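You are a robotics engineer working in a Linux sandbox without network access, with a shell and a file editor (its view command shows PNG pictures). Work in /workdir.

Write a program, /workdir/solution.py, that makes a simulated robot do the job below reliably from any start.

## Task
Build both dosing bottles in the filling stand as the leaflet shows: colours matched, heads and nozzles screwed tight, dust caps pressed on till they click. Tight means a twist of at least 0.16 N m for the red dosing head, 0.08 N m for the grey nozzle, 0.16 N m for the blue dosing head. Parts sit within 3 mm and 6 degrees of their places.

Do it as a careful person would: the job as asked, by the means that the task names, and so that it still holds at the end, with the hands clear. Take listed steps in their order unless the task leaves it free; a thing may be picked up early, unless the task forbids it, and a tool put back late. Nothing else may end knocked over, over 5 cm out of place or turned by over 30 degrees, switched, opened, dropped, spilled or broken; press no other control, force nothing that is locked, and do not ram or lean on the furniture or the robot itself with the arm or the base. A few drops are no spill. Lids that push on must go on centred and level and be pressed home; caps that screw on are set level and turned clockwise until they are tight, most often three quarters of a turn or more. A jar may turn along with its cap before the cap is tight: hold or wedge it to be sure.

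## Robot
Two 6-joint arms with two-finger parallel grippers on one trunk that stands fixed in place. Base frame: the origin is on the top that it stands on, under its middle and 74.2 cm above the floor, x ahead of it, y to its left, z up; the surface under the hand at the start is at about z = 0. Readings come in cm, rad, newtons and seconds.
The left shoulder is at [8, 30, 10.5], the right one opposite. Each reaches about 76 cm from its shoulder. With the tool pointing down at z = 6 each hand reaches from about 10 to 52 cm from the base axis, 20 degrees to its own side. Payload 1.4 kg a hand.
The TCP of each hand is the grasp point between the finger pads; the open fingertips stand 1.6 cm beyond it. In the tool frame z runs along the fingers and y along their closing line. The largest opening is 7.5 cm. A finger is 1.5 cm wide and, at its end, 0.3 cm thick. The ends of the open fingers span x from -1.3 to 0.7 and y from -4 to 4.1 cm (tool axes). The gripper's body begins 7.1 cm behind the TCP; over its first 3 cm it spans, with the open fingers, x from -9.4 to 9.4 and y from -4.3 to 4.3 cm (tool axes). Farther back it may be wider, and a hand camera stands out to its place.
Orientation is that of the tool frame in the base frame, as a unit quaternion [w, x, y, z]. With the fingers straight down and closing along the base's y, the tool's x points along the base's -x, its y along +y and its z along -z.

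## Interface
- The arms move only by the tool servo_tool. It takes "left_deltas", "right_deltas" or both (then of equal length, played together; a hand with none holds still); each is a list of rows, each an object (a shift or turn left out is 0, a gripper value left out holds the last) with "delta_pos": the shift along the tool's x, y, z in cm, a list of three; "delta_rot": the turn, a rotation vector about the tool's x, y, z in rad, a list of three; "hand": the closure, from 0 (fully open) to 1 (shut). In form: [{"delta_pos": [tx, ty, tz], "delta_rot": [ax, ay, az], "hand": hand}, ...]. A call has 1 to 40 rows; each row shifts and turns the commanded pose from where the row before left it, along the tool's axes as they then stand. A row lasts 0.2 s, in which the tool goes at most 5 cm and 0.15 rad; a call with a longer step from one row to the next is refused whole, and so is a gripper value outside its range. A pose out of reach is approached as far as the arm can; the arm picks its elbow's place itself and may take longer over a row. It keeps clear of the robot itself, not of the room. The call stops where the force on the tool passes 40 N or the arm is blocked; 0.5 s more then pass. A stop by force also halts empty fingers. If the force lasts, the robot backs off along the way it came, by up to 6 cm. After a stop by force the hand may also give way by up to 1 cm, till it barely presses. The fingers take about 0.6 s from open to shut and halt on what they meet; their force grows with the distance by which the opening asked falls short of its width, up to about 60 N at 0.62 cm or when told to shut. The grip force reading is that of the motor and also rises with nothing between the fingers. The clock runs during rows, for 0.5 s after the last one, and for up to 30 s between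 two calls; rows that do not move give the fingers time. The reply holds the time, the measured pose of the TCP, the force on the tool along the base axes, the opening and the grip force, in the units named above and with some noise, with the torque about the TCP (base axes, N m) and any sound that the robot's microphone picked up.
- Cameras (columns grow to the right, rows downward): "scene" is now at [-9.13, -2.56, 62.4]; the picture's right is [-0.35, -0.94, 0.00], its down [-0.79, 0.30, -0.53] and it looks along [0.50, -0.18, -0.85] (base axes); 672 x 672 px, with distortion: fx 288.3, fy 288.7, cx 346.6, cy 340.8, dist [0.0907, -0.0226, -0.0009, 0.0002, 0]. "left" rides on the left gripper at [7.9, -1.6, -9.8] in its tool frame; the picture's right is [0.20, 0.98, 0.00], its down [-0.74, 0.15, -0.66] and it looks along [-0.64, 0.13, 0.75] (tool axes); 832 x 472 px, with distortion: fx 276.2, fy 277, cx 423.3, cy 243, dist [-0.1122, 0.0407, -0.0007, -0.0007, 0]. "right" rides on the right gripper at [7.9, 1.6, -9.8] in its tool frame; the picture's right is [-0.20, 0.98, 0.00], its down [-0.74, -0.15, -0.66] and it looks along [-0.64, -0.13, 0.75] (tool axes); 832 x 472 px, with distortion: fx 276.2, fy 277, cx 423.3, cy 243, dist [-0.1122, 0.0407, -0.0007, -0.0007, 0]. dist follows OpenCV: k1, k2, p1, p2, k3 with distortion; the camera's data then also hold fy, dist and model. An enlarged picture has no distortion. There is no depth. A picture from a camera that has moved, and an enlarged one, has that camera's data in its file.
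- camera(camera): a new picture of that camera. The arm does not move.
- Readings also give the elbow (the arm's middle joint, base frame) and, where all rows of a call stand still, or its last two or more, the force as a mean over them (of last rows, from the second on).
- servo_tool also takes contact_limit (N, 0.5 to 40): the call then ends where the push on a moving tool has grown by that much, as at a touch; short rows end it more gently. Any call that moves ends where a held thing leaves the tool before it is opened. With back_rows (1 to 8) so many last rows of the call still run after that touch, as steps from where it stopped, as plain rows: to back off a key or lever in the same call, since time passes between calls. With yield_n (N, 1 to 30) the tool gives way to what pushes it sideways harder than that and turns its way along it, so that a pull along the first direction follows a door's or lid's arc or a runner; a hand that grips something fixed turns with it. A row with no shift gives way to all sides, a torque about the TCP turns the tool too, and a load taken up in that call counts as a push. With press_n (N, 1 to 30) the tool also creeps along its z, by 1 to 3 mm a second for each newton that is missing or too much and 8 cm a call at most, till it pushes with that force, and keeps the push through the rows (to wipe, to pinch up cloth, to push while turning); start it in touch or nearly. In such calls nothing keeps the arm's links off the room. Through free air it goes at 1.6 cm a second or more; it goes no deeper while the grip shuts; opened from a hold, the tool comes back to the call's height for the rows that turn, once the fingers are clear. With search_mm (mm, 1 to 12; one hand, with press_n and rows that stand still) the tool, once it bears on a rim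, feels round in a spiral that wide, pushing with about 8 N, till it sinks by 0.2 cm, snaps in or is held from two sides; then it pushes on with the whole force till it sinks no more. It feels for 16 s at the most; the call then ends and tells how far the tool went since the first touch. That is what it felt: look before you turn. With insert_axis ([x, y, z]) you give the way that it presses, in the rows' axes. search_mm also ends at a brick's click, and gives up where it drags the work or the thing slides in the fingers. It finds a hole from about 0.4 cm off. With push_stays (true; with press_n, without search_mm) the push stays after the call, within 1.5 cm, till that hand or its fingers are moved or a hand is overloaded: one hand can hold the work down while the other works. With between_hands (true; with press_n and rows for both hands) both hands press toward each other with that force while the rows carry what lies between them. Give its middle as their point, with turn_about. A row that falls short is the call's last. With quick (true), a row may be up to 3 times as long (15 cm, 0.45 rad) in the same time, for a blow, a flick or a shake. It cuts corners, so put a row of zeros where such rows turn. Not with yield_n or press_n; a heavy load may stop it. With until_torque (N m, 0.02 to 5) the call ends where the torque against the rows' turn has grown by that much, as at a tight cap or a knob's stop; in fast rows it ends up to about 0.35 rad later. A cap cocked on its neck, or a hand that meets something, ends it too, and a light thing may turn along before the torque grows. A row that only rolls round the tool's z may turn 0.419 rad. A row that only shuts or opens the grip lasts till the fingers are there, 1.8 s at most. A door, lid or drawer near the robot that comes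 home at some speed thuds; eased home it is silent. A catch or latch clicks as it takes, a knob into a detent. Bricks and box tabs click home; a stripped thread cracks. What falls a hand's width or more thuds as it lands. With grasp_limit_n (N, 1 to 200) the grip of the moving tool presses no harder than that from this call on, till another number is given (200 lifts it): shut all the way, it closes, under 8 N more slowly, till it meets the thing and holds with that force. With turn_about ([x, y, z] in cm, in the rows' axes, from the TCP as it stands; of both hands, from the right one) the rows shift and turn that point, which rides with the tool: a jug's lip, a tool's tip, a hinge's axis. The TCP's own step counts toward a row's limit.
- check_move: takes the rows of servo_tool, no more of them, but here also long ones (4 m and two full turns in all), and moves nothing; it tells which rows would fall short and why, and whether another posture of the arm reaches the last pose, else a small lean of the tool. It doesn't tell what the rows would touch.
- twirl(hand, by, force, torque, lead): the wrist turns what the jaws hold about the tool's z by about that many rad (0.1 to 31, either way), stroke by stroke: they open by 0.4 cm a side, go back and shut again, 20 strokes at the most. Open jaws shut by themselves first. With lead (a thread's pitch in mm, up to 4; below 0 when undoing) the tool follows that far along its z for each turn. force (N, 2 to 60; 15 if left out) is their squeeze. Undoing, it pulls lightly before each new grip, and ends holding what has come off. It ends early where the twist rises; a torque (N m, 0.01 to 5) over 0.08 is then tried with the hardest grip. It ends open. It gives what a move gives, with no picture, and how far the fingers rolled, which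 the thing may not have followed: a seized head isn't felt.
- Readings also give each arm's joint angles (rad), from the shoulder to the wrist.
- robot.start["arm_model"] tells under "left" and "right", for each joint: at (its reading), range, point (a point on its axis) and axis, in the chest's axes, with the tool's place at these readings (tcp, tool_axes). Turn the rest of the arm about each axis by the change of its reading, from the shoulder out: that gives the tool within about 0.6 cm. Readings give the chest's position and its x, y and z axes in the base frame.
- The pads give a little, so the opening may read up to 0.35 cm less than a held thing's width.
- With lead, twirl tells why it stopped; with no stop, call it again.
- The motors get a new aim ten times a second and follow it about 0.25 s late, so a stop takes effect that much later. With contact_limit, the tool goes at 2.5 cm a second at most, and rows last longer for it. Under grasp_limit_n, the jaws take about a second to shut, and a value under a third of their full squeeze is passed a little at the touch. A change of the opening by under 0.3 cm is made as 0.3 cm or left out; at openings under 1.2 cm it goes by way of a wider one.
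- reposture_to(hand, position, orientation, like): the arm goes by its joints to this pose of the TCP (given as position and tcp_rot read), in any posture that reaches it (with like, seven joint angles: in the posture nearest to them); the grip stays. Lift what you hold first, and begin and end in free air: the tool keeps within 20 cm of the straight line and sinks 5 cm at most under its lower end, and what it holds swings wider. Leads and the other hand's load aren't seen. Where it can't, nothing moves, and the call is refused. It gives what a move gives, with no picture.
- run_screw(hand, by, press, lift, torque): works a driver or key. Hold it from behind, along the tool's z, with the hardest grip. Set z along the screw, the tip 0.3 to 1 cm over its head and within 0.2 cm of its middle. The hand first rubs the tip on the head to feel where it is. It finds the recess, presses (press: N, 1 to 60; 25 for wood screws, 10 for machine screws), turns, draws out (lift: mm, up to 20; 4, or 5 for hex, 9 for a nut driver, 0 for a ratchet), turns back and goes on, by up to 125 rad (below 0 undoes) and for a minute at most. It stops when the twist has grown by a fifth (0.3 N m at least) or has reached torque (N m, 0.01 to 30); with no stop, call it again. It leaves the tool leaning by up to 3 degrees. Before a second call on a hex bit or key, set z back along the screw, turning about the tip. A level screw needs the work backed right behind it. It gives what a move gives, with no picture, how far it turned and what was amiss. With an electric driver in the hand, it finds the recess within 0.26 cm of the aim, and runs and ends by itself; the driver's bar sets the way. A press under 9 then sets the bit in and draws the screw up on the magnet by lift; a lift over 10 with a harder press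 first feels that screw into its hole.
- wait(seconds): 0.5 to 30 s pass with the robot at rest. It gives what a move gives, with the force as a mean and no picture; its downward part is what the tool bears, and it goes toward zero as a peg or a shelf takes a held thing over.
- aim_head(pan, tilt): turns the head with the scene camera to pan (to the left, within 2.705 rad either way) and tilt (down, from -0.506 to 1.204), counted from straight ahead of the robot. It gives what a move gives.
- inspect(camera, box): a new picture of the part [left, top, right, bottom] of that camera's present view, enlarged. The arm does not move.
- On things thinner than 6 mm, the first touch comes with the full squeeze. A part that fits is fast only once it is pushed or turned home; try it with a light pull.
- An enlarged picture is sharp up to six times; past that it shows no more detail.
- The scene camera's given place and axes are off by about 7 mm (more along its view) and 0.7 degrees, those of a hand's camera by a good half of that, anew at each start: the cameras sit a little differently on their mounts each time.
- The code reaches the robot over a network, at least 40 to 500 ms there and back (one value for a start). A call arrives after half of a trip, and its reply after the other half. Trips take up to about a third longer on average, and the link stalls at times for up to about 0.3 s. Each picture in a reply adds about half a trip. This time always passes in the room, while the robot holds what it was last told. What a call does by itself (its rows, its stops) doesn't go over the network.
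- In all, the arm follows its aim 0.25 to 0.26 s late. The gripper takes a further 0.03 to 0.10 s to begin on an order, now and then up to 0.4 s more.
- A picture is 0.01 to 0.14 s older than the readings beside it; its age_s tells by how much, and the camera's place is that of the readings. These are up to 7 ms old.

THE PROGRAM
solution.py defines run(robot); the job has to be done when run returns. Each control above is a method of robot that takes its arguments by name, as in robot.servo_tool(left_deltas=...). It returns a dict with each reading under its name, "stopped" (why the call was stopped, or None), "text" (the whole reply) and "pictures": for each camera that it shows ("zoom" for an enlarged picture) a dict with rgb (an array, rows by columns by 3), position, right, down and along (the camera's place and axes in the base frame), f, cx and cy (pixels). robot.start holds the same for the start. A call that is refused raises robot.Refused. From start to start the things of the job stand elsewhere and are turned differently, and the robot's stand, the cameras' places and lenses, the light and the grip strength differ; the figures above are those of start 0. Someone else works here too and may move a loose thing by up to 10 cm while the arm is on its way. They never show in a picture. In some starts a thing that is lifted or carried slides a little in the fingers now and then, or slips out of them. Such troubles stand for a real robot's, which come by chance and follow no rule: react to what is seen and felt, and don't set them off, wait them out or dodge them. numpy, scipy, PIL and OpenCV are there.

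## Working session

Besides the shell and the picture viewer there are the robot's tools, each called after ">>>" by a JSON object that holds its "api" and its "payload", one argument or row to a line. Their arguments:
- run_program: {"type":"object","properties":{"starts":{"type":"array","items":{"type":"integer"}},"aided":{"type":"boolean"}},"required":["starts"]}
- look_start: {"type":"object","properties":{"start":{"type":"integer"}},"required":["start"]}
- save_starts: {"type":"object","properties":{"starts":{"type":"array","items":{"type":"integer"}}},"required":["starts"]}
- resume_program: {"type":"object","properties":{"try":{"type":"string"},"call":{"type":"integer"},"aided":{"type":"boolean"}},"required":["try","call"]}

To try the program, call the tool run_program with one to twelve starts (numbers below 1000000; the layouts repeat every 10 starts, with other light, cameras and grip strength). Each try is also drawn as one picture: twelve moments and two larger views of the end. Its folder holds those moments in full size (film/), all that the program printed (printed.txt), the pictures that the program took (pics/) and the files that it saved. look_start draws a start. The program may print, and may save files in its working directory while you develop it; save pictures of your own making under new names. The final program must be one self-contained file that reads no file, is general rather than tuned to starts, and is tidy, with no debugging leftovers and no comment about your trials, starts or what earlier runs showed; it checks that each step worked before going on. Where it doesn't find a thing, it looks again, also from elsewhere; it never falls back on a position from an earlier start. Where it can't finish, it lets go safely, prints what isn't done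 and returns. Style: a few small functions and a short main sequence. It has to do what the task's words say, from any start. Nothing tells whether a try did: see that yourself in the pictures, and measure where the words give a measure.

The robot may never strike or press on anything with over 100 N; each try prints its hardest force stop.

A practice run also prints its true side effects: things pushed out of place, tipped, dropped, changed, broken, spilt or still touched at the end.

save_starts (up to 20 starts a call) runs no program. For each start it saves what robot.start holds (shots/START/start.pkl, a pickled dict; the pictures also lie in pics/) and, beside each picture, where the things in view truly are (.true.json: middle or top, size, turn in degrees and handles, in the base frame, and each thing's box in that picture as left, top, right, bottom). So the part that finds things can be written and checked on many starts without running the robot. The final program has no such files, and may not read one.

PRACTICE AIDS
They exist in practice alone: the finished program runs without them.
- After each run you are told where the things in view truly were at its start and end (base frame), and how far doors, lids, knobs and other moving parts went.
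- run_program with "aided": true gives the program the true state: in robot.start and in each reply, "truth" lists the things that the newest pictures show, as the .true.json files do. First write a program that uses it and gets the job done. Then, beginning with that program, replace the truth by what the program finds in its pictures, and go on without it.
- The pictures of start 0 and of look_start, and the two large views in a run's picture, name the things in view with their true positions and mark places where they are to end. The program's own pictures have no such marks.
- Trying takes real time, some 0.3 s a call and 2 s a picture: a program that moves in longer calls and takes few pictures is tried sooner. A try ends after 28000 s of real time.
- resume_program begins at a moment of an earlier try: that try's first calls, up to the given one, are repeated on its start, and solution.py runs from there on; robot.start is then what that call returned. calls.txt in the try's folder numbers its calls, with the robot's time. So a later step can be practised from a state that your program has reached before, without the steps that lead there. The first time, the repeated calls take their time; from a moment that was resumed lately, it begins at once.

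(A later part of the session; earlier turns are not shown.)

View /workdir/runs/050_start211/film.png

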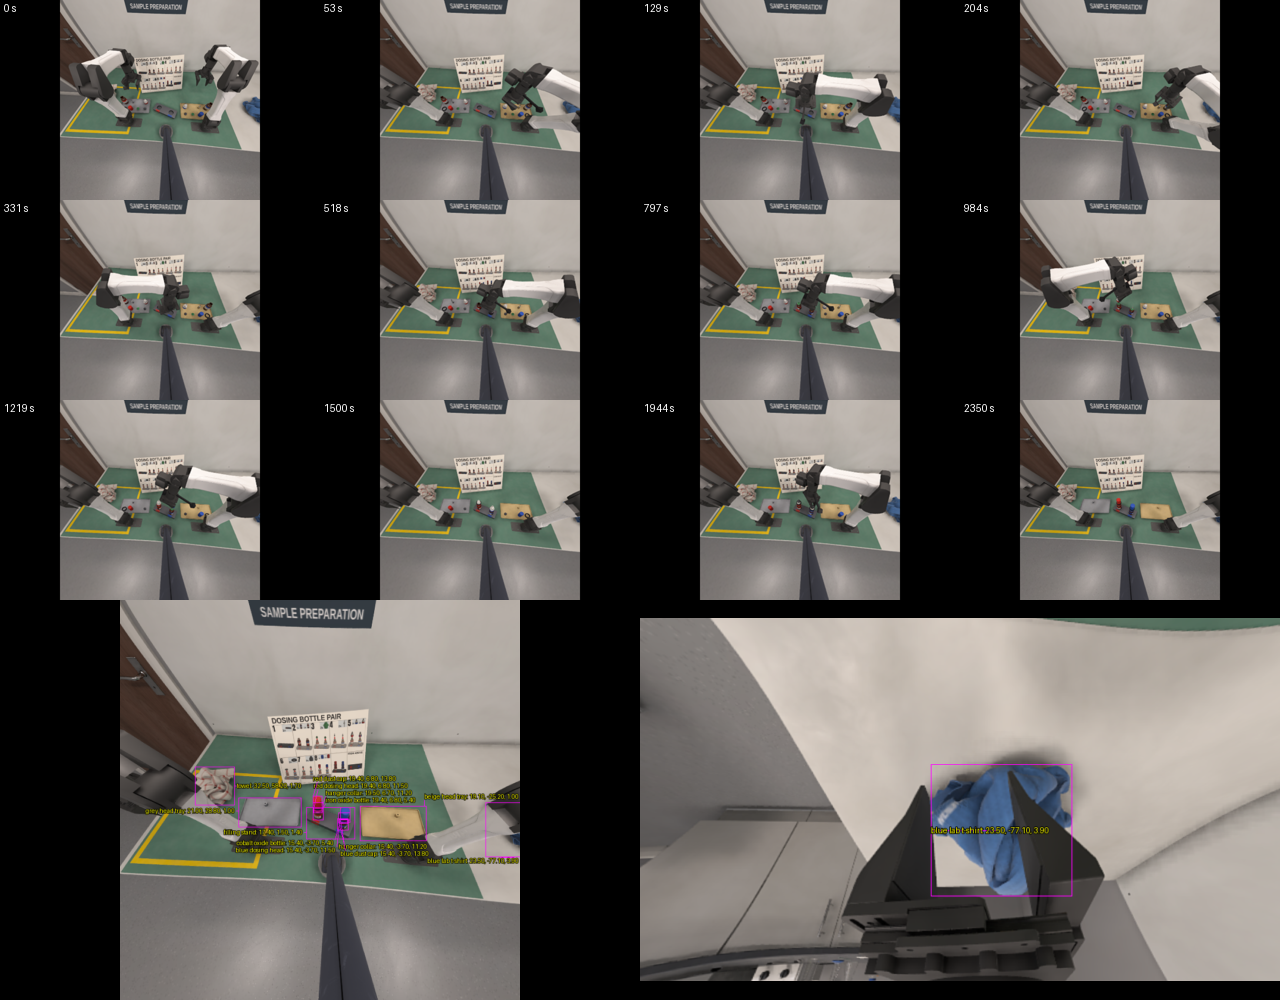

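```bash
cd /workdir && cat solution.py | sed -n 1,420p
```

```text
"""Builds both dosing bottles in the filling stand.

Things are found by fitting their outlines to the edges in the hand cameras' pictures. The same fits
calibrate the arms, whose readings are some degrees off. Lengths are in cm, angles in rad, forces in N;
a pose is a 4 x 4 matrix.
"""
from collections import namedtuple
from contextlib import suppress
from functools import lru_cache
from itertools import product

import cv2
import numpy as np
from numpy.linalg import inv, norm
from scipy.linalg import block_diag
from scipy.spatial.transform import Rotation


class Trouble(Exception):
    """A step did not work out."""


# ---------------------------------------------------------------- geometry

X, Y, Z = np.eye(3)


def shift(offset):
    pose = np.eye(4)
    pose[:3, 3] = offset
    return pose


def turn(vector):
    pose = np.eye(4)
    pose[:3, :3] = cv2.Rodrigues(np.array(vector, float))[0]
    return pose


def twist(six):
    """The pose made of a shift and a rotation vector."""
    return shift(six[:3]) @ turn(six[3:])


def untwist(pose):
    return np.r_[pose[:3, 3], Rotation.from_matrix(pose[:3, :3]).as_rotvec()]


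def apply(pose, points):
    return points @ pose[:3, :3].T + pose[:3, 3]


def unit(vectors):
    return vectors / (norm(vectors, axis=-1, keepdims=True) + 1e-12)


def line(start, end, step):
    """Poses on the straight way from start to end, about `step` apart."""
    way, swing = end[:3, 3] - start[:3, 3], untwist(inv(start) @ end)[3:]
    count = int(max(norm(way) / step, norm(swing) / 0.1)) + 1
    return [shift(way * k / count) @ start @ turn(swing * k / count) for k in range(1, count + 1)]


def jacobian(pose_of, values):
    """How a pose shifts and turns, along the outer axes, with each of the values that it depends on."""
    here = pose_of(values)
    columns = []
    for step in 1e-5 * np.eye(len(values)):
        there = pose_of(values + step)
        spin = there[:3, :3] @ here[:3, :3].T
        columns.append(np.r_[there[:3, 3] - here[:3, 3], spin[2, 1], spin[0, 2], spin[1, 0]])
    return np.array(columns).T / 1e-5


# ---------------------------------------------------------------- kinematics of one arm

SHOULDER = np.array([2.0, 0, 10.5])
UPPER_ARM = np.array([0, 0, 26.405])
FOREARM = np.array([24.5, 0, 6.005])
WRIST = 7.41
TCP = np.array([4.39, 0, 16.63])
LOW = np.array([-2.583, -1.536, 0.035, -1.536, -1.536, -2.059])
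HIGH = np.array([2.583, 2.059, 3.054, 1.536, 1.536, 2.059])
DOWN = turn(np.pi * Y)


def forward(q):
    """The tool's pose over the arm's foot at joint angles q."""
    pose = turn(q[0] * Z) @ shift(SHOULDER) @ turn(q[1] * Y) @ shift(UPPER_ARM)
    pose = pose @ turn((q[2] - np.pi / 2) * Y) @ shift(FOREARM) @ turn((q[3] - np.pi / 2) * Y)
    return pose @ shift(-WRIST * Z) @ turn(-q[4] * X) @ turn(-q[5] * Z) @ DOWN @ shift(TCP)


def inverse(pose):
    """The joint angles for a pose over the arm's foot; not numbers where it is too far."""
    centre = pose @ shift(-TCP)
    swing = np.arctan2(centre[1, 3], centre[0, 3])
    centre = turn(-swing * Z) @ centre
    pitch, tip = np.arctan2(-centre[0, 2], -centre[2, 2]), -np.arcsin(centre[1, 2])
    reach = centre[:3, 3] + WRIST * np.array([np.sin(pitch), 0, np.cos(pitch)]) - SHOULDER
    a, b, c = norm(UPPER_ARM), norm(FOREARM), norm(reach)
    if c >= a + b:
        return np.full(6, np.nan)
    shoulder = np.arctan2(reach[0], reach[2]) - np.arccos((a * a + c * c - b * b) / (2 * a * c))
    elbow = np.pi - np.arccos((a * a + b * b - c * c) / (2 * a * b)) + np.arctan2(FOREARM[2], FOREARM[0])
    rest = inv(turn(pitch * Y) @ turn(-tip * X)) @ centre @ DOWN
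    roll = -np.arctan2(rest[1, 0], rest[0, 0])
    return np.array([swing, shoulder, elbow, pitch - shoulder - elbow + np.pi, tip, roll])


# ---------------------------------------------------------------- shapes
# A shape gives the edges that it may show to an eye (points and directions), spots of known colour,
# and how deep a point lies inside it.

# Cross-sections: radius, height, 1 at a visible rim, and the colour from there to the next row.
SECTIONS = {
    "nothing": [(0, 0, 0, None)],
    "bottle": [(0, 0, 0, None), (1.85, 0, 0, None), (2.004, 0.22, 1, None), (2.004, 4.8, 1, "own"),
               (2.004, 6.1, 1, "brown"), (1.886, 6.69, 0, "brown"), (1.685, 7.09, 0, "brown"),
               (1.167, 7.67, 0, "brown"), (1.167, 8.13, 0, None), (1.225, 8.18, 0, "brown"), (1.225, 8.72, 0, None),
               (1.159, 9.18, 1, None), (0.932, 9.18, 1, None), (0.932, 7, 0, None), (0, 7, 0, None)],
    "guide": [(0.26, 0.06, 0, None), (0.831, 0.06, 1, "green"), (0.831, 0.99, 0, None), (1.203, 0.99, 1, None),
              (1.203, 1.29, 1, "green"), (0.685, 1.29, 1, "green"), (0.685, 2.14, 1, None),
              (0.641, 2.2, 1, "green"), (0.42, 2.2, 1, None), (0.272, 2.04, 1, None)],
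    "pin": [(0, 0, 0, None), (0.13, 0, 0, None), (0.244, 0.17, 1, None), (0.244, 2.52, 0, None),
            (0.594, 2.52, 1, "steel"), (0.594, 3.43, 1, "steel"), (0.495, 3.55, 1, "steel"),
            (0.245, 3.55, 1, "steel"), (0.245, 4.94, 1, None), (0.116, 5.14, 1, None), (0, 5.14, 0, None)],
    "holder": [(0.32, 0, 0, None), (0.893, 0, 1, None), (0.893, 1.5, 1, None), (0.352, 1.5, 1, None)],
    "head": [(1.3, 0, 0, None), (1.6, 0, 0, None), (1.771, 0.2, 1, "own"), (1.771, 1.8, 1, None),
             (1.632, 2.02, 0, "white"), (1.393, 2.02, 0, None), (1.393, 2.87, 1, None), (1.244, 2.87, 0, "white"),
             (1.244, 3.87, 1, "white"), (0.741, 3.87, 0, "white"), (0.741, 5.24, 1, None), (0.647, 5.36, 1, None),
             (0.333, 5.36, 1, None), (0.333, 3.7, 0, None), (1.3, 1.6, 0, None)],
    "collar": [(1.44, 0, 1, None), (1.98, 0, 1, "black"), (1.98, 0.76, 1, None), (1.92, 0.82, 0, "black"),
               (1.49, 0.82, 0, None), (1.42, 0.75, 1, "black")],
    "nozzle": [(0.75, 0, 0, None), (1.07, 0, 0, None), (1.129, 0.08, 1, "grey"), (1.129, 1.07, 1, None),
               (1.072, 1.3, 1, "grey"), (0.498, 2.27, 0, None), (0.394, 2.56, 1, None), (0.138, 2.56, 1, None),
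               (0.138, 1.3, 0, None), (0.75, 1.3, 0, None)],
    "cap": [(1.4, 0, 0, None), (1.595, 0, 1, "own"), (1.595, 3.99, 1, None), (1.397, 4.19, 1, "own"),
            (0, 4.19, 0, None), (0, 4.05, 0, None), (1.4, 3.9, 0, None)],
}


def circle(radius, height, gap):
    angles = np.linspace(0, 2 * np.pi, int(2 * np.pi * radius / gap) + 8, endpoint=False)
    outward = np.c_[np.cos(angles), np.sin(angles), 0 * angles]
    return np.c_[radius * outward + height * Z, np.cross(Z, outward)]


def girth(pose, radius, *heights):
    """Points round a pose's axis at some heights."""
    return apply(pose, np.vstack([circle(radius, height, 2)[:, :3] for height in heights]))


def stroke(start, end, gap):
    start, end = np.array(start, float), np.array(end, float)
    count = max(int(norm(end - start) / gap), 1)
    points = start + (end - start) * (np.arange(count)[:, None] + 0.5) / count
    return np.c_[points, np.tile(unit(end - start), (count, 1))]


class Lathe:
    """Round pieces on one axis, each given by its kind and the height of its foot."""
    CELL = 0.02

    def __init__(self, colour, *pieces):
        self.colour, self.pieces, self.sides = colour, pieces, []
        grid = np.zeros((1000, 150), np.uint8)
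        for kind, foot in pieces:
            rows = [(r, z + foot, rim, colour if paint == "own" else paint) for r, z, rim, paint in SECTIONS[kind]]
            self.sides += [row + after[:2] for row, after in zip(rows, rows[1:] + rows[:1])]
            corners = (np.array([row[:2] for row in rows]) + [0, 1]) / self.CELL
            cv2.fillPoly(grid, [np.round(corners).astype(np.int32)], 1)
        inside, outside = (cv2.distanceTransform(g, cv2.DIST_L2, 3) for g in (grid, 1 - grid))
        self.field = (inside - outside - grid) * self.CELL
        self.radius, self.height = np.max([side[:2] for side in self.sides], axis=0)

    def edges(self, eye, gap=0.1):
        found = [np.zeros((0, 6))] + [circle(r, z, gap) for r, z, rim, *_ in self.sides if rim]
        for r, z, _, _, r2, z2 in self.sides:
            graze = (r + (r2 - r) / (z2 - z) * (eye[2] - z)) / norm(eye[:2]) if z2 > z and r else 1
            if abs(graze) < 1:
                for angle in np.arctan2(eye[1], eye[0]) + np.arccos(graze) * np.array([1, -1]):
                    outward = np.cos(angle) * X + np.sin(angle) * Y
                    found.append(stroke(r * outward + z * Z, r2 * outward + z2 * Z, gap))
        return np.vstack(found)

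    def spots(self, eye):
        around = circle(1, 0, 2)[:, :3]
        return [((r + r2) / 2 * outward + (z + z2) / 2 * Z, paint)
                for (r, z, _, paint, r2, z2), outward in product(self.sides, around)
                if paint and unit((z2 - z) * outward + (r - r2) * Z) @ unit(eye) > 0.4]

    def depth(self, points):
        row = np.clip((points[..., 2] + 1) / self.CELL + 0.5, 0, 999).astype(int)
        column = np.minimum(np.hypot(points[..., 0], points[..., 1]) / self.CELL + 0.5, 149).astype(int)
        return self.field[row, column]


lathe = lru_cache(None)(Lathe)


class Stand:
    """The filling stand: a block with two round pockets and a colour mark before each."""
    LENGTH, WIDTH, TOP, FLOOR, BORE = 9.91, 3.55, 2.8, 0.8, 2.09
    POCKETS = {"red": -5.57, "blue": 5.57}
    MARK, MARK_ROWS, MARK_HEIGHTS = 1.8, (-2.45, -3.36), (0.69, 2.2)

    def edges(self, _eye, gap=0.1):
        x, y, z, gap = self.LENGTH, self.WIDTH, self.TOP, 2 * gap
        found = [stroke((0.8 - x, s * y, z), (x - 0.8, s * y, z), gap) for s in (1, -1)]
        found += [stroke((s * x, 0.8 - y, z), (s * x, y - 0.8, z), gap) for s in (1, -1)]
        for middle in self.POCKETS.values():
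            found += [circle(self.BORE, h, gap) + [middle, 0, 0, 0, 0, 0] for h in (z, self.FLOOR)]
            ends = middle - self.MARK, middle + self.MARK
            for rows in ([(row, z) for row in self.MARK_ROWS], [(-y, h) for h in self.MARK_HEIGHTS]):
                found += [stroke((ends[0], *row), (ends[1], *row), gap) for row in rows]
                found += [stroke((end, *rows[0]), (end, *rows[1]), gap) for end in ends]
        return np.vstack(found)

    def spots(self, _eye):
        return [(np.array([middle + x, np.mean(self.MARK_ROWS), self.TOP]), colour)
                for colour, middle in self.POCKETS.items() for x in (0, -1.2, 1.2)]

    def depth(self, points):
        x, y, z = np.moveaxis(points, -1, 0)
        pocket = np.maximum(np.hypot(abs(x) - self.POCKETS["blue"], y) - self.BORE, self.FLOOR - z)
        return np.minimum.reduce([self.LENGTH - abs(x), self.WIDTH - abs(y), self.TOP - z, pocket])


class Fingers:
    """Both fingers in the tool's frame; y counts from a pad's face outward."""
    OUTER = np.array([(0.5, 0.28, 1.5), (0.49, 0.755, -1.2), (0.55, 2.41, -5.3)])
    BACK = np.array([(0.45, 0, 1.56), (-0.62, 0, 1.55), (-1.89, 0, 0.13), (-2.9, 0, -1.46)])

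    def __init__(self, opening):
        self.half = opening / 2

    def edges(self, _eye, gap=0.1):
        outer = np.vstack([self.OUTER[:2], self.OUTER[1:].mean(axis=0)])
        ridges = [(ridge + self.half * Y) * [1, side, 1] for ridge in (outer, self.BACK) for side in (1, -1)]
        return np.vstack([stroke(a, b, gap)[1:-1] for ridge in ridges for a, b in zip(ridge, ridge[1:])])

    def depth(self, points):
        x, y, z = np.moveaxis(points, -1, 0)
        y = abs(y) - self.half
        back = np.interp(z, self.BACK[:0:-1, 2], self.BACK[:0:-1, 0]) + np.minimum(z + 1.46, 0)
        thickness = np.interp(z, self.OUTER[::-1, 2], self.OUTER[::-1, 1])
        taper = np.clip((x - back) / (0.5 - back + 1e-6), 0, 1) ** 0.5
        finger = np.minimum.reduce([y, thickness * taper - y, 0.5 - x, x - back, 1.56 - z])
        return np.maximum(finger, np.minimum(-7 - z, 1.2 - x))


class Thing:
    """A shape with its pose (in the hand's frame when held) and how far that may be off, along its own axes."""

    def __init__(self, shape, pose, spread=(0,) * 6, held=False, pivot=0):
        self.shape, self.pose, self.spread, self.held, self.pivot = shape, pose, spread, held, pivot

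    @property
    def place(self):
        return self.pose[:3, 3]


RAY = np.r_[np.arange(0.04, 1, 0.04), np.arange(1, 16, 0.12)]


def in_sight(shape, points, eye, others=()):
    """Which points the eye sees past their shape and other shapes, given with the pose into their frames."""
    rays = points[:, None] + unit(eye - points)[:, None] * RAY[:, None]
    clear = shape.depth(rays).max(axis=1, initial=-1) < 0.02
    for other, into in others:
        clear[clear] = other.depth(apply(into, rays[clear])).max(axis=1, initial=-1) < -0.07
    return clear


# ---------------------------------------------------------------- pictures

# Colours as the logarithms of red over green, blue over green, and brightness: their means and spreads.
COLOURS = {
    "red": ((1.2, -0.15, 4.1), (0.4, 0.25, 0.7)), "blue": ((-0.33, 0.57, 4.4), (0.25, 0.25, 0.7)),
    "green": ((-0.48, -0.42, 4.5), (0.2, 0.17, 0.7)), "brown": ((0.35, -0.18, 4.0), (0.25, 0.2, 0.6)),
    "white": ((0.04, -0.06, 5.2), (0.15, 0.15, 0.4)), "grey": ((0.04, -0.05, 4.2), (0.15, 0.18, 0.4)),
    "black": ((0.04, -0.04, 3.7), (0.15, 0.18, 0.45)), "steel": ((0.07, -0.1, 4.75), (0.2, 0.25, 0.6)),
}


class Picture:
    """A camera picture with the lookups that finding and fitting need."""

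    def __init__(self, data):
        self.focal = np.array([data["f"], data.get("fy", data["f"])])
        self.centre = np.array([data["cx"], data["cy"]])
        self.lens = data.get("dist", np.zeros(5))
        self.image = cv2.GaussianBlur(data["rgb"].astype(np.float32), (0, 0), 0.8)
        self.size = np.array(self.image.shape[1::-1])
        red, green, blue = np.moveaxis(np.log(self.image + 10), -1, 0)
        self.tones = np.dstack([red - green, blue - green, (red + green + blue) / 3])
        soft = cv2.GaussianBlur(np.log(self.image + 25), (0, 0), 1.0)
        gx, gy = cv2.Sobel(soft, -1, 1, 0) / 8, cv2.Sobel(soft, -1, 0, 1) / 8
        xx, xy, yy = (gx * gx).sum(2), (gx * gy).sum(2), (gy * gy).sum(2)
        strength = np.sqrt(xx + yy) + 1e-6
        self.grain = np.dstack([xx - yy, 2 * xy]) / (strength * (strength + 0.025))[..., None]

    def project(self, points):
        flat = np.clip(points[..., :2] / np.maximum(points[..., 2:], 0.1), -3, 3)
        k1, k2, p1, p2, k3 = self.lens
        square = (flat ** 2).sum(-1, keepdims=True)
        skew = np.array([p2, p1])
        scale = 1 + square * (k1 + square * (k2 + square * k3)) + 2 * (flat @ skew)[..., None]
        return self.centre + self.focal * (flat * scale + square * skew)

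    def outline(self, points, directions):
        """Pixels of edge points, and the directions across the edge there."""
        pixels = self.project(points)
        along = unit(self.project(points + 0.01 * directions) - pixels)
        return pixels, along[..., ::-1] * [-1, 1]

    def shows(self, pixels):
        return ((pixels > 4) & (pixels < self.size - 5)).all(-1)

    def lookup(self, layer, pixels):
        spot = np.clip(pixels + 0.5, 0, self.size - 1).astype(int)
        return layer[spot[..., 1], spot[..., 0]]

    def edge_score(self, pixels, across):
        """From -1 to 1: how well the picture's edges at these pixels run the expected way."""
        wanted = np.stack([across[..., 0] ** 2 - across[..., 1] ** 2, 2 * across.prod(-1)], -1)
        return (self.lookup(self.grain, pixels) * wanted).sum(-1) * self.shows(pixels)

    def colour_score(self, pixels, colours):
        mean, spread = np.moveaxis([COLOURS[colour] for colour in colours], 1, 0)
        return np.exp(-0.5 * (((self.lookup(self.tones, pixels) - mean) / spread) ** 2).sum(-1)) * self.shows(pixels)

    def nearest_edges(self, pixels, across, window):
        """How far across each pixel the likeliest edge lies, and how clear it is."""
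        steps = np.arange(-window - 2, window + 3)
        cuts = 0
        for aside in (-2, 0, 2):
            at = (pixels + aside * across[:, ::-1] * [1, -1])[:, None] + steps[:, None] * across[:, None]
            cuts = cuts + cv2.remap(self.image, at.astype(np.float32), None, cv2.INTER_LINEAR) / 3
        slope = norm(cuts[:, 2:] - cuts[:, :-2], axis=2) / 2
        inner, rows = slope[:, 1:-1], np.arange(len(pixels))
        contrast = inner / (cuts[:, 2:-2].mean(2) + 25) * ((inner >= slope[:, :-2]) & (inner >= slope[:, 2:]))
        best = (contrast / (contrast + 0.04) * np.exp(-1.4 * (steps[2:-2] / window) ** 2)).argmax(1)
        before, peak, after = (slope[rows, best + k] for k in range(3))
        offset = best - window + np.clip(0.5 * (before - after) / (before - 2 * peak + after - 1e-9), -0.5, 0.5)
        return offset, np.clip((contrast[rows, best] - 0.008) / (contrast[rows, best] + 0.02), 0, 1)


def pattern_scores(picture, camera, shape, lie, cells, steepness):
    """How well a shape, turned by `lie` relative to the line of sight, would match at each of the cells."""
    eye = lie[:3, :3].T @ (30 * (np.cos(steepness) * X + np.sin(steepness) * Z))
    edges = shape.edges(eye, 0.25)
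    edges = edges[in_sight(shape, edges[:, :3], eye)]
    edges = edges[np.linspace(0, len(edges) - 1, 60).astype(int)]
    spots, colours = map(np.array, zip(*shape.spots(eye)))
    seen = in_sight(shape, spots, eye)
    spots, colours = spots[seen], colours[seen]
    toward = unit((camera[:3, 3] - cells) * [1, 1, 0])
    axes = camera[:3, :3].T @ np.stack([toward, np.cross(Z, toward), 0 * toward + Z], -1) @ lie[:3, :3]
    origins = (apply(inv(camera), cells + lie[2, 3] * Z))[:, None]
    hits = picture.colour_score(picture.project(origins + spots @ axes.mT), colours)
    scores = np.min([hits[:, colours == colour].mean(1) for colour in set(colours)], axis=0)
    likely = scores > 0.25
    outline = picture.outline(origins[likely] + edges[:, :3] @ axes[likely].mT, edges[:, 3:] @ axes[likely].mT)
    scores[likely] = np.sqrt(scores[likely]) * picture.edge_score(*outline).mean(1)
    return scores * likely


ANY_YAW = [turn(angle * Z) for angle in np.arange(0, 2 * np.pi, 0.09)]


def search(picture, camera, shape, centre, reach, lies=(np.eye(4),), step=0.2):
    """The likeliest poses of a shape that rests within reach of a centre, with their scores, best first."""
    offsets = np.mgrid[-reach:reach:step, -reach:reach:step, 0:1].reshape(3, -1).T
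    cells = centre + offsets[norm(offsets, axis=1) < reach]
    in_camera = apply(inv(camera), cells)
    cells = cells[picture.shows(picture.project(in_camera)) & (norm(in_camera, axis=1) < 52)]
    sight = unit(camera[:3, 3] - cells)
    bands = np.minimum(np.round(np.arcsin(sight[:, 2]) / 0.28), 4) * 0.28
    scores = np.zeros((len(lies), len(cells)))
    for (k, lie), band in product(enumerate(lies), np.unique(bands)):
        scores[k, bands == band] = pattern_scores(picture, camera, shape, lie, cells[bands == band], band)
    found = []
    while len(found) < 3 and scores.max(initial=0) > 0.1:
        k, at = np.unravel_index(scores.argmax(), scores.shape)
        facing = turn(np.arctan2(sight[at, 1], sight[at, 0]) * Z)
        found.append((scores[k, at], shift(cells[at]) @ facing @ lies[k]))
        scores[:, norm(cells - cells[at], axis=1) < 3] = 0
    return found


class Fit:
    """Finds the arm's errors and the things' poses that best explain pictures from one standpoint."""

    def __init__(self, arm, things, wide, zoom=None):
        self.arm, self.things = arm, things
        self.start = np.r_[arm.error, np.zeros(6 * len(things))]
        self.doubt = block_diag(arm.doubt, *[np.diag(np.square(t.spread) + 1e-8) for t in things])
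        self.state, self.left = self.start, self.doubt
        self.slopes = [jacobian(lambda state: self.in_camera(k, state), self.state) for k in range(len(things))]
        self.trace()
        for k, slack in product(range(len(things)), (2, 0.7)):
            self.slide(wide, k, slack)
        self.trace()
        for window in (5, 4, 3, 2):
            self.refine([(wide, window)])
        if zoom:
            self.left = inv(0.97 * inv(self.doubt) + 0.03 * inv(self.left))
            for k in range(len(things)):
                self.slide(zoom, k, 1)
            for window in (7, 5, 4, 3, 3):
                self.refine([(wide, 2), (zoom, window)])

    def change(self, k, state=None):
        return (self.state if state is None else state)[len(self.arm.error):][6 * k:6 * k + 6]

    def pose(self, k, state):
        thing = self.things[k]
        return thing.pose @ shift(thing.pivot * Z) @ twist(self.change(k, state)) @ shift(-thing.pivot * Z)
```

```bash
cd /workdir && cat solution.py | sed -n 420,860p
```

```text
        return thing.pose @ shift(thing.pivot * Z) @ twist(self.change(k, state)) @ shift(-thing.pivot * Z)

    def in_camera(self, k, state):
        if self.things[k].held:
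            return inv(self.arm.mount @ twist(state[MOUNT])) @ shift(state[FINGERS]) @ self.pose(k, state)
        return inv(self.arm.camera(state)) @ self.pose(k, state)

    def trace(self):
        """Works out which edges of each thing the camera can see."""
        poses = [self.in_camera(k, self.state) for k in range(len(self.things))]
        self.edges = []
        for thing, pose in zip(self.things, poses):
            others = [(t.shape, inv(p) @ pose) for t, p in zip(self.things, poses) if t is not thing]
            edges = thing.shape.edges(inv(pose)[:3, 3])
            self.edges.append(edges[in_sight(thing.shape, edges[:, :3], inv(pose)[:3, 3], others)])

    def outline(self, picture, k):
        """A thing's edge pixels, the directions across them, their motion with the state, and their scale."""
        pose = self.in_camera(k, self.state)
        points = apply(pose, self.edges[k][:, :3])
        pixels, across = picture.outline(points, self.edges[k][:, 3:] @ pose[:3, :3].T)
        shown = picture.shows(pixels)
        points, pixels = points[shown], pixels[shown]
        per_cm = np.stack([picture.project(points + 1e-3 * axis) - pixels for axis in (X, Y, Z)], -1) / 1e-3
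        motion = np.concatenate([per_cm, np.cross((points - pose[:3, 3])[:, None], per_cm)], -1) @ self.slopes[k]
        return pixels, across[shown], motion, picture.focal[0] / norm(pose[:3, 3])

    def slide(self, picture, k, slack):
        """Tries a thing's outline all over the four main ways in which it is in doubt, and keeps the best."""
        pixels, across, motion, _ = self.outline(picture, k)
        if len(pixels) < 20:
            return
        pixels, across, motion = (values[::len(pixels) // 90 + 1] for values in (pixels, across, motion))
        root = np.linalg.cholesky(self.left)
        _, sizes, modes = np.linalg.svd(np.vstack(motion @ root), full_matrices=False)
        sizes, modes = sizes[:4] / np.sqrt(len(pixels)), root @ modes[:4].T
        steps = max(1.8, (np.maximum(sizes, 1).prod() / 200) ** 0.25) / sizes
        tries = np.stack(np.meshgrid(*[np.arange(-(3.5 // s), 3.5 // s + 1) * s for s in steps]), -1).reshape(-1, 4)
        tries = tries[norm(tries, axis=1) < 3.5]
        scores = np.concatenate([picture.edge_score(pixels + np.tensordot(some, motion @ modes, (1, 2)), across).mean(1)
                                 for some in np.array_split(tries, len(tries) // 4000 + 1)])
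        self.state = self.state + modes @ tries[np.argmax(scores - 0.008 * (tries ** 2).sum(1))]
        self.left = self.left - modes * (1 - np.minimum(slack * steps, 1) ** 2) @ modes.T

    def refine(self, views):
        """Pulls all outlines onto the nearest edges, and notes which share of each outline lies on one."""
        rows, self.matches = [], np.zeros(len(self.things))
        for (picture, window), k in product(views, range(len(self.things))):
            pixels, across, motion, scale = self.outline(picture, k)
            if len(pixels) >= 20:
                offsets, clarity = picture.nearest_edges(pixels, across, window)
                noise = np.hypot(0.4, 0.012 * scale)
                self.matches[k] = np.mean((abs(offsets) < 1.5 * noise) * np.minimum(3 * clarity, 1))
                weights = clarity ** 2 / noise ** 2 * min(1, 60 / len(pixels))
                rows.append(np.c_[offsets, weights, 0 * offsets + window / 4, (across[..., None] * motion).sum(1)])
        if not rows:
            return
        rows, prior, step = np.vstack(rows), inv(self.doubt), 0 * self.state
        (offsets, weights, tolerance), slopes = rows.T[:3], rows[:, 3:]
        for _ in range(4):
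            weighted = slopes.T * weights / (1 + ((offsets - slopes @ step) / tolerance) ** 2)
            self.left = inv(prior + weighted @ slopes)
            step = self.left @ (weighted @ offsets + prior @ (self.start - self.state))
        self.state = self.state + step

    def accept(self):
        """Takes the result over into the arm's calibration and the things."""
        count = len(self.arm.error)
        self.arm.error, self.arm.doubt = self.state[:count], self.left[:count, :count]
        for thing, pose in [(thing, self.pose(k, self.state)) for k, thing in enumerate(self.things)]:
            thing.pose = pose


# ---------------------------------------------------------------- the arms

# What makes an arm's true pose differ from its readings: joint offsets and play, the place of its foot,
# of its camera and of its fingers, and a small rest that changes from one standpoint to the next.
OFFSETS, PLAY, FOOT, MOUNT, FINGERS, REST = (slice(a, a + n) for a, n in
                                             ((0, 6), (6, 6), (12, 6), (18, 6), (24, 3), (27, 6)))
ERROR_SPREAD = np.repeat([0.035, 0.002, 2.0, 0.6, 0.012, 0.06, 0.35, 0.008, 0.15, 0.03, 0.0012],
                         [6, 6, 2, 1, 2, 1, 3, 3, 3, 3, 3])
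STIFFNESS = np.array([80, 80, 80, 10, 10, 10])  # N m per rad
FRICTION = np.array([0.0075, -0.0025, 0.0145, 0.0135, 0.0133, 0.015])  # how far a joint trails its command
SAG = np.array([0, 0, -0.0035, 0.0025, 0, 0])  # how far its command lies off when it is at ease
SHOULDER_ONLY = np.eye(6)[1]
OPEN = 7.5
BEND = 16  # how near to its foot an arm lets its hand pass
PAD = np.array([-0.05, 0, 1.2])  # the point between the fingertips with which they grip
FINGER_POINTS = np.array([(0.5, 0.3, 1.6), (-0.6, 0, 1.6), (-1.9, 0, 0.1), (-2.9, 0, -1.5), (-4.5, 0, -3.4),
                          (-6, 0, -5.3), (0.5, 0.8, -1.2), (0.5, 1.6, -3.3), (0.5, 2.4, -5.3)])
BODY_POINTS = np.array(list(product(np.linspace(-9.4, 10.6, 11), np.linspace(-4.3, 4.3, 5), [-7.1])))


def pointing(lean):
    """The hand pointing down, leaning forward about its closing line."""
    return turn((np.pi - lean) * Y)


class Arm:
    """One arm with its camera. Its poses are true ones, as far as the calibration has got."""

    def __init__(self, robot, side):
        self.robot, self.side = robot, side
        self.foot = shift(np.multiply(robot.start["arm_model"][side]["point"][0], [1, 1, 0]))
        self.error, self.doubt = np.zeros(len(ERROR_SPREAD)), np.diag(ERROR_SPREAD ** 2)
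        self.sag, self.slack = SAG, np.zeros(6)
        self.q, self.in_step, self.gape = None, False, OPEN
        self.held = self.taken_from = None
        self.read(robot.start)
        self.command = self.q
        view = robot.start["pictures"][side]
        camera = shift(view["position"])
        camera[:3, :3] = Rotation.from_matrix(np.c_[view["right"], view["down"], view["along"]]).as_matrix()
        self.mount = inv(self.foot @ forward(self.q)) @ camera

    def read(self, reply):
        position, quaternion, self.force, self.moment, self.opening = (
            reply[f"{self.side}_{name}"] for name in ("position", "tcp_rot", "force", "moment", "opening"))
        pose = shift(position)
        pose[:3, :3] = Rotation.from_quat(np.roll(quaternion, -1)).as_matrix()
        q = inverse(inv(self.foot) @ pose)
        if self.q is not None:
            self.slack = np.clip(self.slack - (q - self.q) / 0.003, -1, 1)
        self.q, self.heard = q, str(reply.get("heard"))

    # --- true poses

    def flange(self, error, q):
        q = q + error[OFFSETS] + error[PLAY] * self.slack
        return self.foot @ twist(error[FOOT]) @ forward(q) @ twist(error[REST])

    def camera(self, error=None, q=None):
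        error = self.error if error is None else error
        return self.flange(error, self.q if q is None else q) @ self.mount @ twist(error[MOUNT])

    def hand(self, q=None):
        return self.flange(self.error, self.q if q is None else q) @ shift(self.error[FINGERS])

    @property
    def base(self):
        return self.foot @ twist(self.error[FOOT])

    def polar(self, point):
        x, y, _ = point - self.base[:3, 3]
        return np.hypot(x, y), np.arctan2(y, x)

    def facing(self, point, roll=0):
        """An upright frame at a point, with x away from the arm's foot but for the roll."""
        return shift(point) @ turn((self.polar(point)[1] + roll) * Z)

    def roll(self):
        """The hand's present roll, in the sense of `facing`."""
        closing = (inv(self.facing(self.hand()[:3, 3])) @ self.hand())[:2, 1]
        return np.arctan2(-closing[0], closing[1])

    def solve(self, pose):
        """Joint angles for a hand's pose, and how far the hand has to tip outward to get there."""
        pivot = (pose @ self.held.pose if self.held else pose)[:3, 3]
        frame, tail = self.facing(pivot), inv(twist(self.error[REST]) @ shift(self.error[FINGERS]))
        for tip in np.arange(0, 1, 0.015):
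            q = inverse(inv(self.base) @ frame @ turn(-tip * Y) @ inv(frame) @ pose @ tail) - self.error[OFFSETS]
            if q[3] < HIGH[3] - 0.035 and q[2] > 0.5:
                if np.all((q > LOW) & (q < HIGH)):
                    return q, tip
                break
        raise Trouble(f"the {self.side} arm does not reach {pose[:3, 3].round()}")

    def tips(self, pose):
        """How far the hand has to tip outward for a pose; infinite if that does not help."""
        try:
            return self.solve(pose)[1]
        except Trouble:
            return np.inf

    # --- motion

    def rows(self, commands, longest=4.5, widest=0.14):
        """The tool's rows that lead through these joint commands."""
        rows, last = [], self.command
        for command in commands:
            step = untwist(inv(forward(last)) @ forward(command))
            count = int(max(norm(step[:3]) / longest, norm(step[3:]) / widest)) + 1
            poses = [forward(q) for q in np.linspace(last, command, count + 1)]
            steps = [untwist(inv(a) @ b).tolist() for a, b in zip(poses, poses[1:])]
            rows += [{"delta_pos": step[:3], "delta_rot": step[3:]} for step in steps]
            last = command
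        return rows

    def send(self, commands, opening=None, **limits):
        commands = np.clip(commands, LOW + 0.002, HIGH - 0.002)
        rows = self.rows(commands)
        if opening is not None:
            rows = [dict(row, hand=1 - opening / OPEN) for row in rows]
            self.gape = opening or self.gape
        self.command = commands[-1]
        for first in range(0, len(rows), 40):
            reply = self.robot.servo_tool(**{f"{self.side}_deltas": rows[first:first + 40]}, **limits)
            self.read(reply)
            if reply["stopped"] or any("out of reach" in key for key in reply):
                self.command, self.in_step = self.q, False
                self.held = None if "left the tool" in str(reply["stopped"]) else self.held
                raise Trouble(f"the {self.side} arm stopped short ({reply['stopped'] or 'out of reach'})")

    def get_in_step(self, anyway=False):
        """Gives the arm an absolute aim: a stop leaves its commanded pose unknown, and relative rows drift."""
        if anyway or not self.in_step:
            command = np.clip(self.lead(self.q), LOW + 0.002, HIGH - 0.002)
            pose = self.foot @ forward(command)
            quaternion = np.roll(Rotation.from_matrix(pose[:3, :3]).as_quat(), 1)
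            with suppress(self.robot.Refused):
                self.read(self.robot.reposture_to(hand=self.side, position=pose[:3, 3].tolist(),
                                                  orientation=quaternion.tolist()))
                self.command, self.in_step = command, True

    def allows(self, poses, margin=0.5):
        """Whether the arm gets through these poses without meeting the robot, with room for each joint at the end."""
        if max(map(self.tips, poses)) == np.inf:
            return False
        self.get_in_step()
        path = [self.solve(pose)[0] for pose in poses]
        last = self.lead(path[-1], np.sign(path[-1] - path[-2]))
        path += list(last + 0.03 * margin * np.vstack([np.eye(6), -np.eye(6)]))
        rows = self.rows(np.clip(path, LOW + 0.002, HIGH - 0.002), 30, 1)
        return not any("fall short" in key for key in self.robot.check_move(**{f"{self.side}_deltas": rows}))

    def pressing(self, q, force):
        """The change of command with which the soft joints push straight down."""
        return -force * jacobian(forward, q)[2] / 100 / STIFFNESS

    def lead(self, q, way=0):
        """The command that brings the joints to q when they come this way; the shoulder's lag grows with its load."""
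        load = norm((forward(q) @ shift(-TCP - WRIST * Z))[:2, 3]) - SHOULDER[0]
        return q + self.sag + FRICTION * way + load * SHOULDER_ONLY * (0.00068 * way - 0.00018)

    def glide(self, poses, opening=None, press=0, learn=False):
        """Follows poses, leading each joint by its friction; in free air it can learn the joints' sag."""
        self.get_in_step()
        commands, start, last, way = [], self.q, self.q, np.zeros(6)
        for q in [self.solve(pose)[0] for pose in poses]:
            moves = abs(q - last) > 0.003
            way, last = np.where(moves, np.sign(q - last), way), np.where(moves, q, last)
            commands.append(self.lead(q, way) + self.error[PLAY] * way + self.pressing(q, press))
        self.send(commands + commands[-1:] * 2, opening)
        if learn and abs(self.force[2]) < 3:
            miss = np.clip(self.command - self.lead(self.q, way), -0.01, 0.01)
            self.sag = self.sag + 0.12 * miss * ((self.q - start) * way > 0.02)

    def move(self, goal, step=1.0, **options):
        self.glide(line(self.hand(), goal, step), **options)

    def relax(self, opening=None, rows=1, **limits):
        """Sets each command amid its joint's friction, so that the hand pushes on nothing."""
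        self.get_in_step()
        self.send([self.lead(self.q)] * rows, opening, **limits)

    def grip(self, force):
        self.relax(0, 7, grasp_limit_n=force)

    def release(self):
        """Stops pushing, then opens the fingers as wide as they were before the grip."""
        self.relax(rows=2)
        self.relax(self.gape, 3)
        self.held = None

    def settle(self, goal, point=PAD, within=0.04, height=0.12):
        """Inches a point of the hand to a goal, with the two wrist joints and for the height the shoulder."""
        extra = np.zeros((3, 6))
        for attempt in range(20):
            miss, start = goal - apply(self.hand(), point), self.q
            leeway = max(1, attempt / 8)
            joints = [3, 4] if abs(miss[2]) < height * leeway else [3, 4, 1]
            if norm(miss[:2]) < within * leeway and len(joints) == 2 or norm(self.force) > 12:
                break
            slopes = jacobian(lambda q: self.hand(q) @ shift(point), start)[:len(joints), joints]
            step = np.zeros(6)
            step[joints] = np.linalg.solve(slopes, miss[:len(joints)])
            step[joints] *= abs(step[joints]) * norm(slopes, axis=0) > 0.6 * within
            way = np.sign(step).astype(int)
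            self.send([self.lead(start + step, way) + way * extra[way, range(6)]] * 2)
            short = (start + step - self.q) * way
            extra[way, range(6)] += 0.5 * np.clip(short, -0.008, 0.008) + 0.001 * (abs(self.q - start) < 0.0015)
        self.relax()

    def dip_way(self, point):
        """Where a point of the hand goes for each cm that the shoulder alone lowers it, and the shoulder's turn."""
        slope = jacobian(lambda q: self.hand(q) @ shift(point), self.q)[:3, 1]
        return slope / -slope[2], 1 / -slope[2]

    def dip(self, point, depth):
        """Lowers a point of the hand with the shoulder alone, so that no other joint's friction sets it off."""
        turns = np.linspace(0, depth * self.dip_way(point)[1], 4)[1:]
        self.send([self.lead(self.q + angle * SHOULDER_ONLY, SHOULDER_ONLY) for angle in turns])

    # --- ways through the room; an obstacle is an upright cylinder: place, radius and top

    def lack(self, pose, obstacles, margin, openings=(1, 4, OPEN)):
        """How much higher the hand, with what it holds, must be to clear the obstacles."""
        points = [BODY_POINTS]
        if self.held:
            points.append(girth(self.held.pose, self.held.shape.radius, 0))
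            openings = [self.opening]
        points += [(FINGER_POINTS + opening / 2 * Y) * [1, side, 1] for opening in openings for side in (1, -1)]
        points = apply(pose, np.vstack(points))
        return max([top + margin - points[norm((points - place)[:, :2], axis=1) < radius + margin, 2].min(initial=99)
                    for place, radius, top in obstacles], default=-99)

    def at_radius(self, pose, radius):
        """The pose, shifted toward or away from the arm's foot."""
        return shift((radius - self.polar(pose[:3, 3])[0]) * self.facing(pose[:3, 3])[:3, 0]) @ pose

    def route(self, goal, obstacles):
        """Poses from here to a goal: up, across over all obstacles, and down.

        The way across is straight, so as to stay over the work, but for a bend round the arm's foot.
        """
        ends = self.hand(), goal
        raised = [shift(max(11 - end[2, 3], 0) * Z) @ end for end in ends]
        radii, angles = np.transpose([self.polar(end[:3, 3]) for end in ends])
        radii, swing = np.maximum(radii, BEND), np.ptp(angles) / np.pi
        first, last = (self.solve(self.at_radius(end, radius))[0] for end, radius in zip(raised, radii))
        poses = raised[:1]
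        for share in np.linspace(0, 1, int(max(abs(last - first)) / 0.18) + 2):
            shares = np.array([1 - share, share])
            straight = np.sinc(swing) / np.sum(shares * np.sinc(shares * swing) / radii)
            poses += line(poses[-1], self.at_radius(self.hand(shares @ [first, last]), max(straight, BEND)), 2)
        poses += line(poses[-1], raised[1], 2)
        places = np.array([pose[:3, 3] for pose in poses])
        margin = 1.3 + (0.15 * self.held.shape.height if self.held else 0)  # what is held may slide down
        heights = places[:, 2] + [max(self.lack(pose, obstacles, margin), 0) for pose in poses]
        apart = norm(places[:, None, :2] - places[:, :2], axis=2)
        heights = (heights - np.maximum(apart - 2, 0)).max(axis=1)
        poses = [shift((height - pose[2, 3]) * Z) @ pose for pose, height in zip(poses, heights)]
        return line(ends[0], poses[0], 1.5) + poses + line(poses[-1], goal, 1.0)

    def travel(self, goal, obstacles, opening=None):
        self.get_in_step(anyway=True)
        self.glide(self.route(goal, obstacles), opening)

    def over(self, pose, obstacles, margin=1.3):
        """The pose, raised as far as it takes to clear the obstacles."""
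        return shift(max(self.lack(pose, obstacles, margin), 0) * Z) @ pose

    # --- camera

    def picture(self):
        return Picture(self.robot.camera(camera=self.side)["pictures"][self.side])

    def zoom(self, wide, points):
        """An enlarged picture of the region round these points."""
        pixels = wide.project(apply(inv(self.camera()), points))
        half = np.maximum(np.ptp(pixels, axis=0) / 2 + 14, wide.size / 9)
        half = np.minimum((half / wide.size).max(), 0.35) * wide.size
        middle = np.clip((pixels.min(0) + pixels.max(0)) / 2, half, wide.size - half)
        box = np.r_[middle - half, middle + half].astype(int).tolist()
        return Picture(self.robot.inspect(camera=self.side, box=box)["pictures"]["zoom"])

    def fit(self, things, *pictures):
        """Fits things, and the fingers beside them, to pictures from the present standpoint."""
        self.doubt[REST], self.doubt[:, REST], self.error[REST] = 0, 0, 0
        self.doubt[REST, REST] = np.diag(ERROR_SPREAD[REST] ** 2)
        return Fit(self, things + [Thing(Fingers(self.opening), np.eye(4), held=True)], *pictures)

    def look_at(self, things, *pictures):
        """Fits things and, if the first of them matches the pictures, takes the result over."""
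        fit = self.fit(things, *pictures)
        if fit.matches[0] > 0.35:
            fit.accept()
        return fit.matches[0] > 0.35


# ---------------------------------------------------------------- finding things

# The parts in the leaflet's order. Heights in the stand at which a part's foot enters, comes to rest and
# is home; the height over its foot at which it is gripped, the squeeze, and the opening that results.
Part = namedtuple("Part", "enters rests home grip squeeze width")
PARTS = {
    "bottle": Part(2.8, 0.8, 0.8, 3.4, 55, 3.87),
    "guide": Part(10.0, 9.0, 9.0, 1.95, 30, 1.27),
    "pin": Part(11.2, 8.6, 8.6, 3.3, 25, 1.07),
    "head": Part(10.3, 9.4, 8.8, 1.0, 45, 3.47),
    "collar": Part(12.7, 10.85, 10.85, 0.65, 25, 3.82),
    "nozzle": Part(14.2, 13.5, 13.0, 0.7, 40, 2.14),
    "cap": Part(12.7, 11.8, 11.7, 1.4, 40, 3.1),
}
TRAY = 0.4
UNSURVEYED = [(np.zeros(3), np.inf, 9.8)]


class Bench:
    """What is known of the stand, the loose parts and the two stacks, and which arm builds which colour."""

    def __init__(self):
        self.stand = Thing(Stand(), np.eye(4))
        self.loose, self.trays, self.workers = {}, {}, {}
        self.built = {colour: [] for colour in Stand.POCKETS}

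    @property
    def crew(self):
        return list(dict.fromkeys(self.workers.values()))

    def note_built(self, colour, kind):
        self.built[colour].append(kind)
        if kind == "pin":
            self.loose[colour, "holder"] = Thing(lathe(colour, ("holder", 0)), self.workers[colour].taken_from)

    def pocket(self, colour):
        return self.stand.pose @ shift(Stand.POCKETS[colour] * X)

    def stack(self, colour):
        shape = lathe(colour, *[(kind, PARTS[kind].home) for kind in self.built[colour]] or [("nothing", 0)])
        return Thing(shape, self.pocket(colour), (0.07, 0.07, 0.02, 0.008, 0.008, 0))

    def around(self, colour):
        return [self.stand] + [self.stack(other) for other in self.built if other != colour]

    def obstacles(self, but=(), stray=0):
        """All but the given things, with the loose ones widened by how far they may have been moved."""
        found = [(apply(self.stand.pose, x * X), 5, Stand.TOP) for x in (-6.5, 0, 6.5)]
        for colour in self.built:
            if colour not in but:
                found.append((self.stack(colour).place, 2, self.stack(colour).shape.height))
        return found + [(thing.place, thing.shape.radius + stray, thing.place[2] + thing.shape.height)
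                        for key, thing in self.loose.items() if key not in but]


def outward(arm, radius, angle, height, lean):
    """A pose over the table, in polar coordinates round the arm's foot."""
    return arm.base @ turn(angle * Z) @ shift([radius, 0, height]) @ pointing(lean)


def park(arm, obstacles):
    """Takes an arm out to its side, with the elbow clear of the other arm's way."""
    arm.travel(arm.over(outward(arm, 30, 1.3 * np.sign(arm.foot[1, 3]), 15, 0.15), obstacles), obstacles)


def view(arm, point, distance, lean, roll, obstacles):
    """A picture taken with the fingers aimed at a point; None if the arm cannot get there."""
    goal = arm.over(arm.facing(point, roll) @ pointing(lean) @ shift(-distance * Z), obstacles)
    with suppress(Trouble):
        if arm.allows([shift(1.5 * Z) @ goal, goal]):
            arm.travel(shift(1.5 * Z) @ goal, obstacles, OPEN)
```

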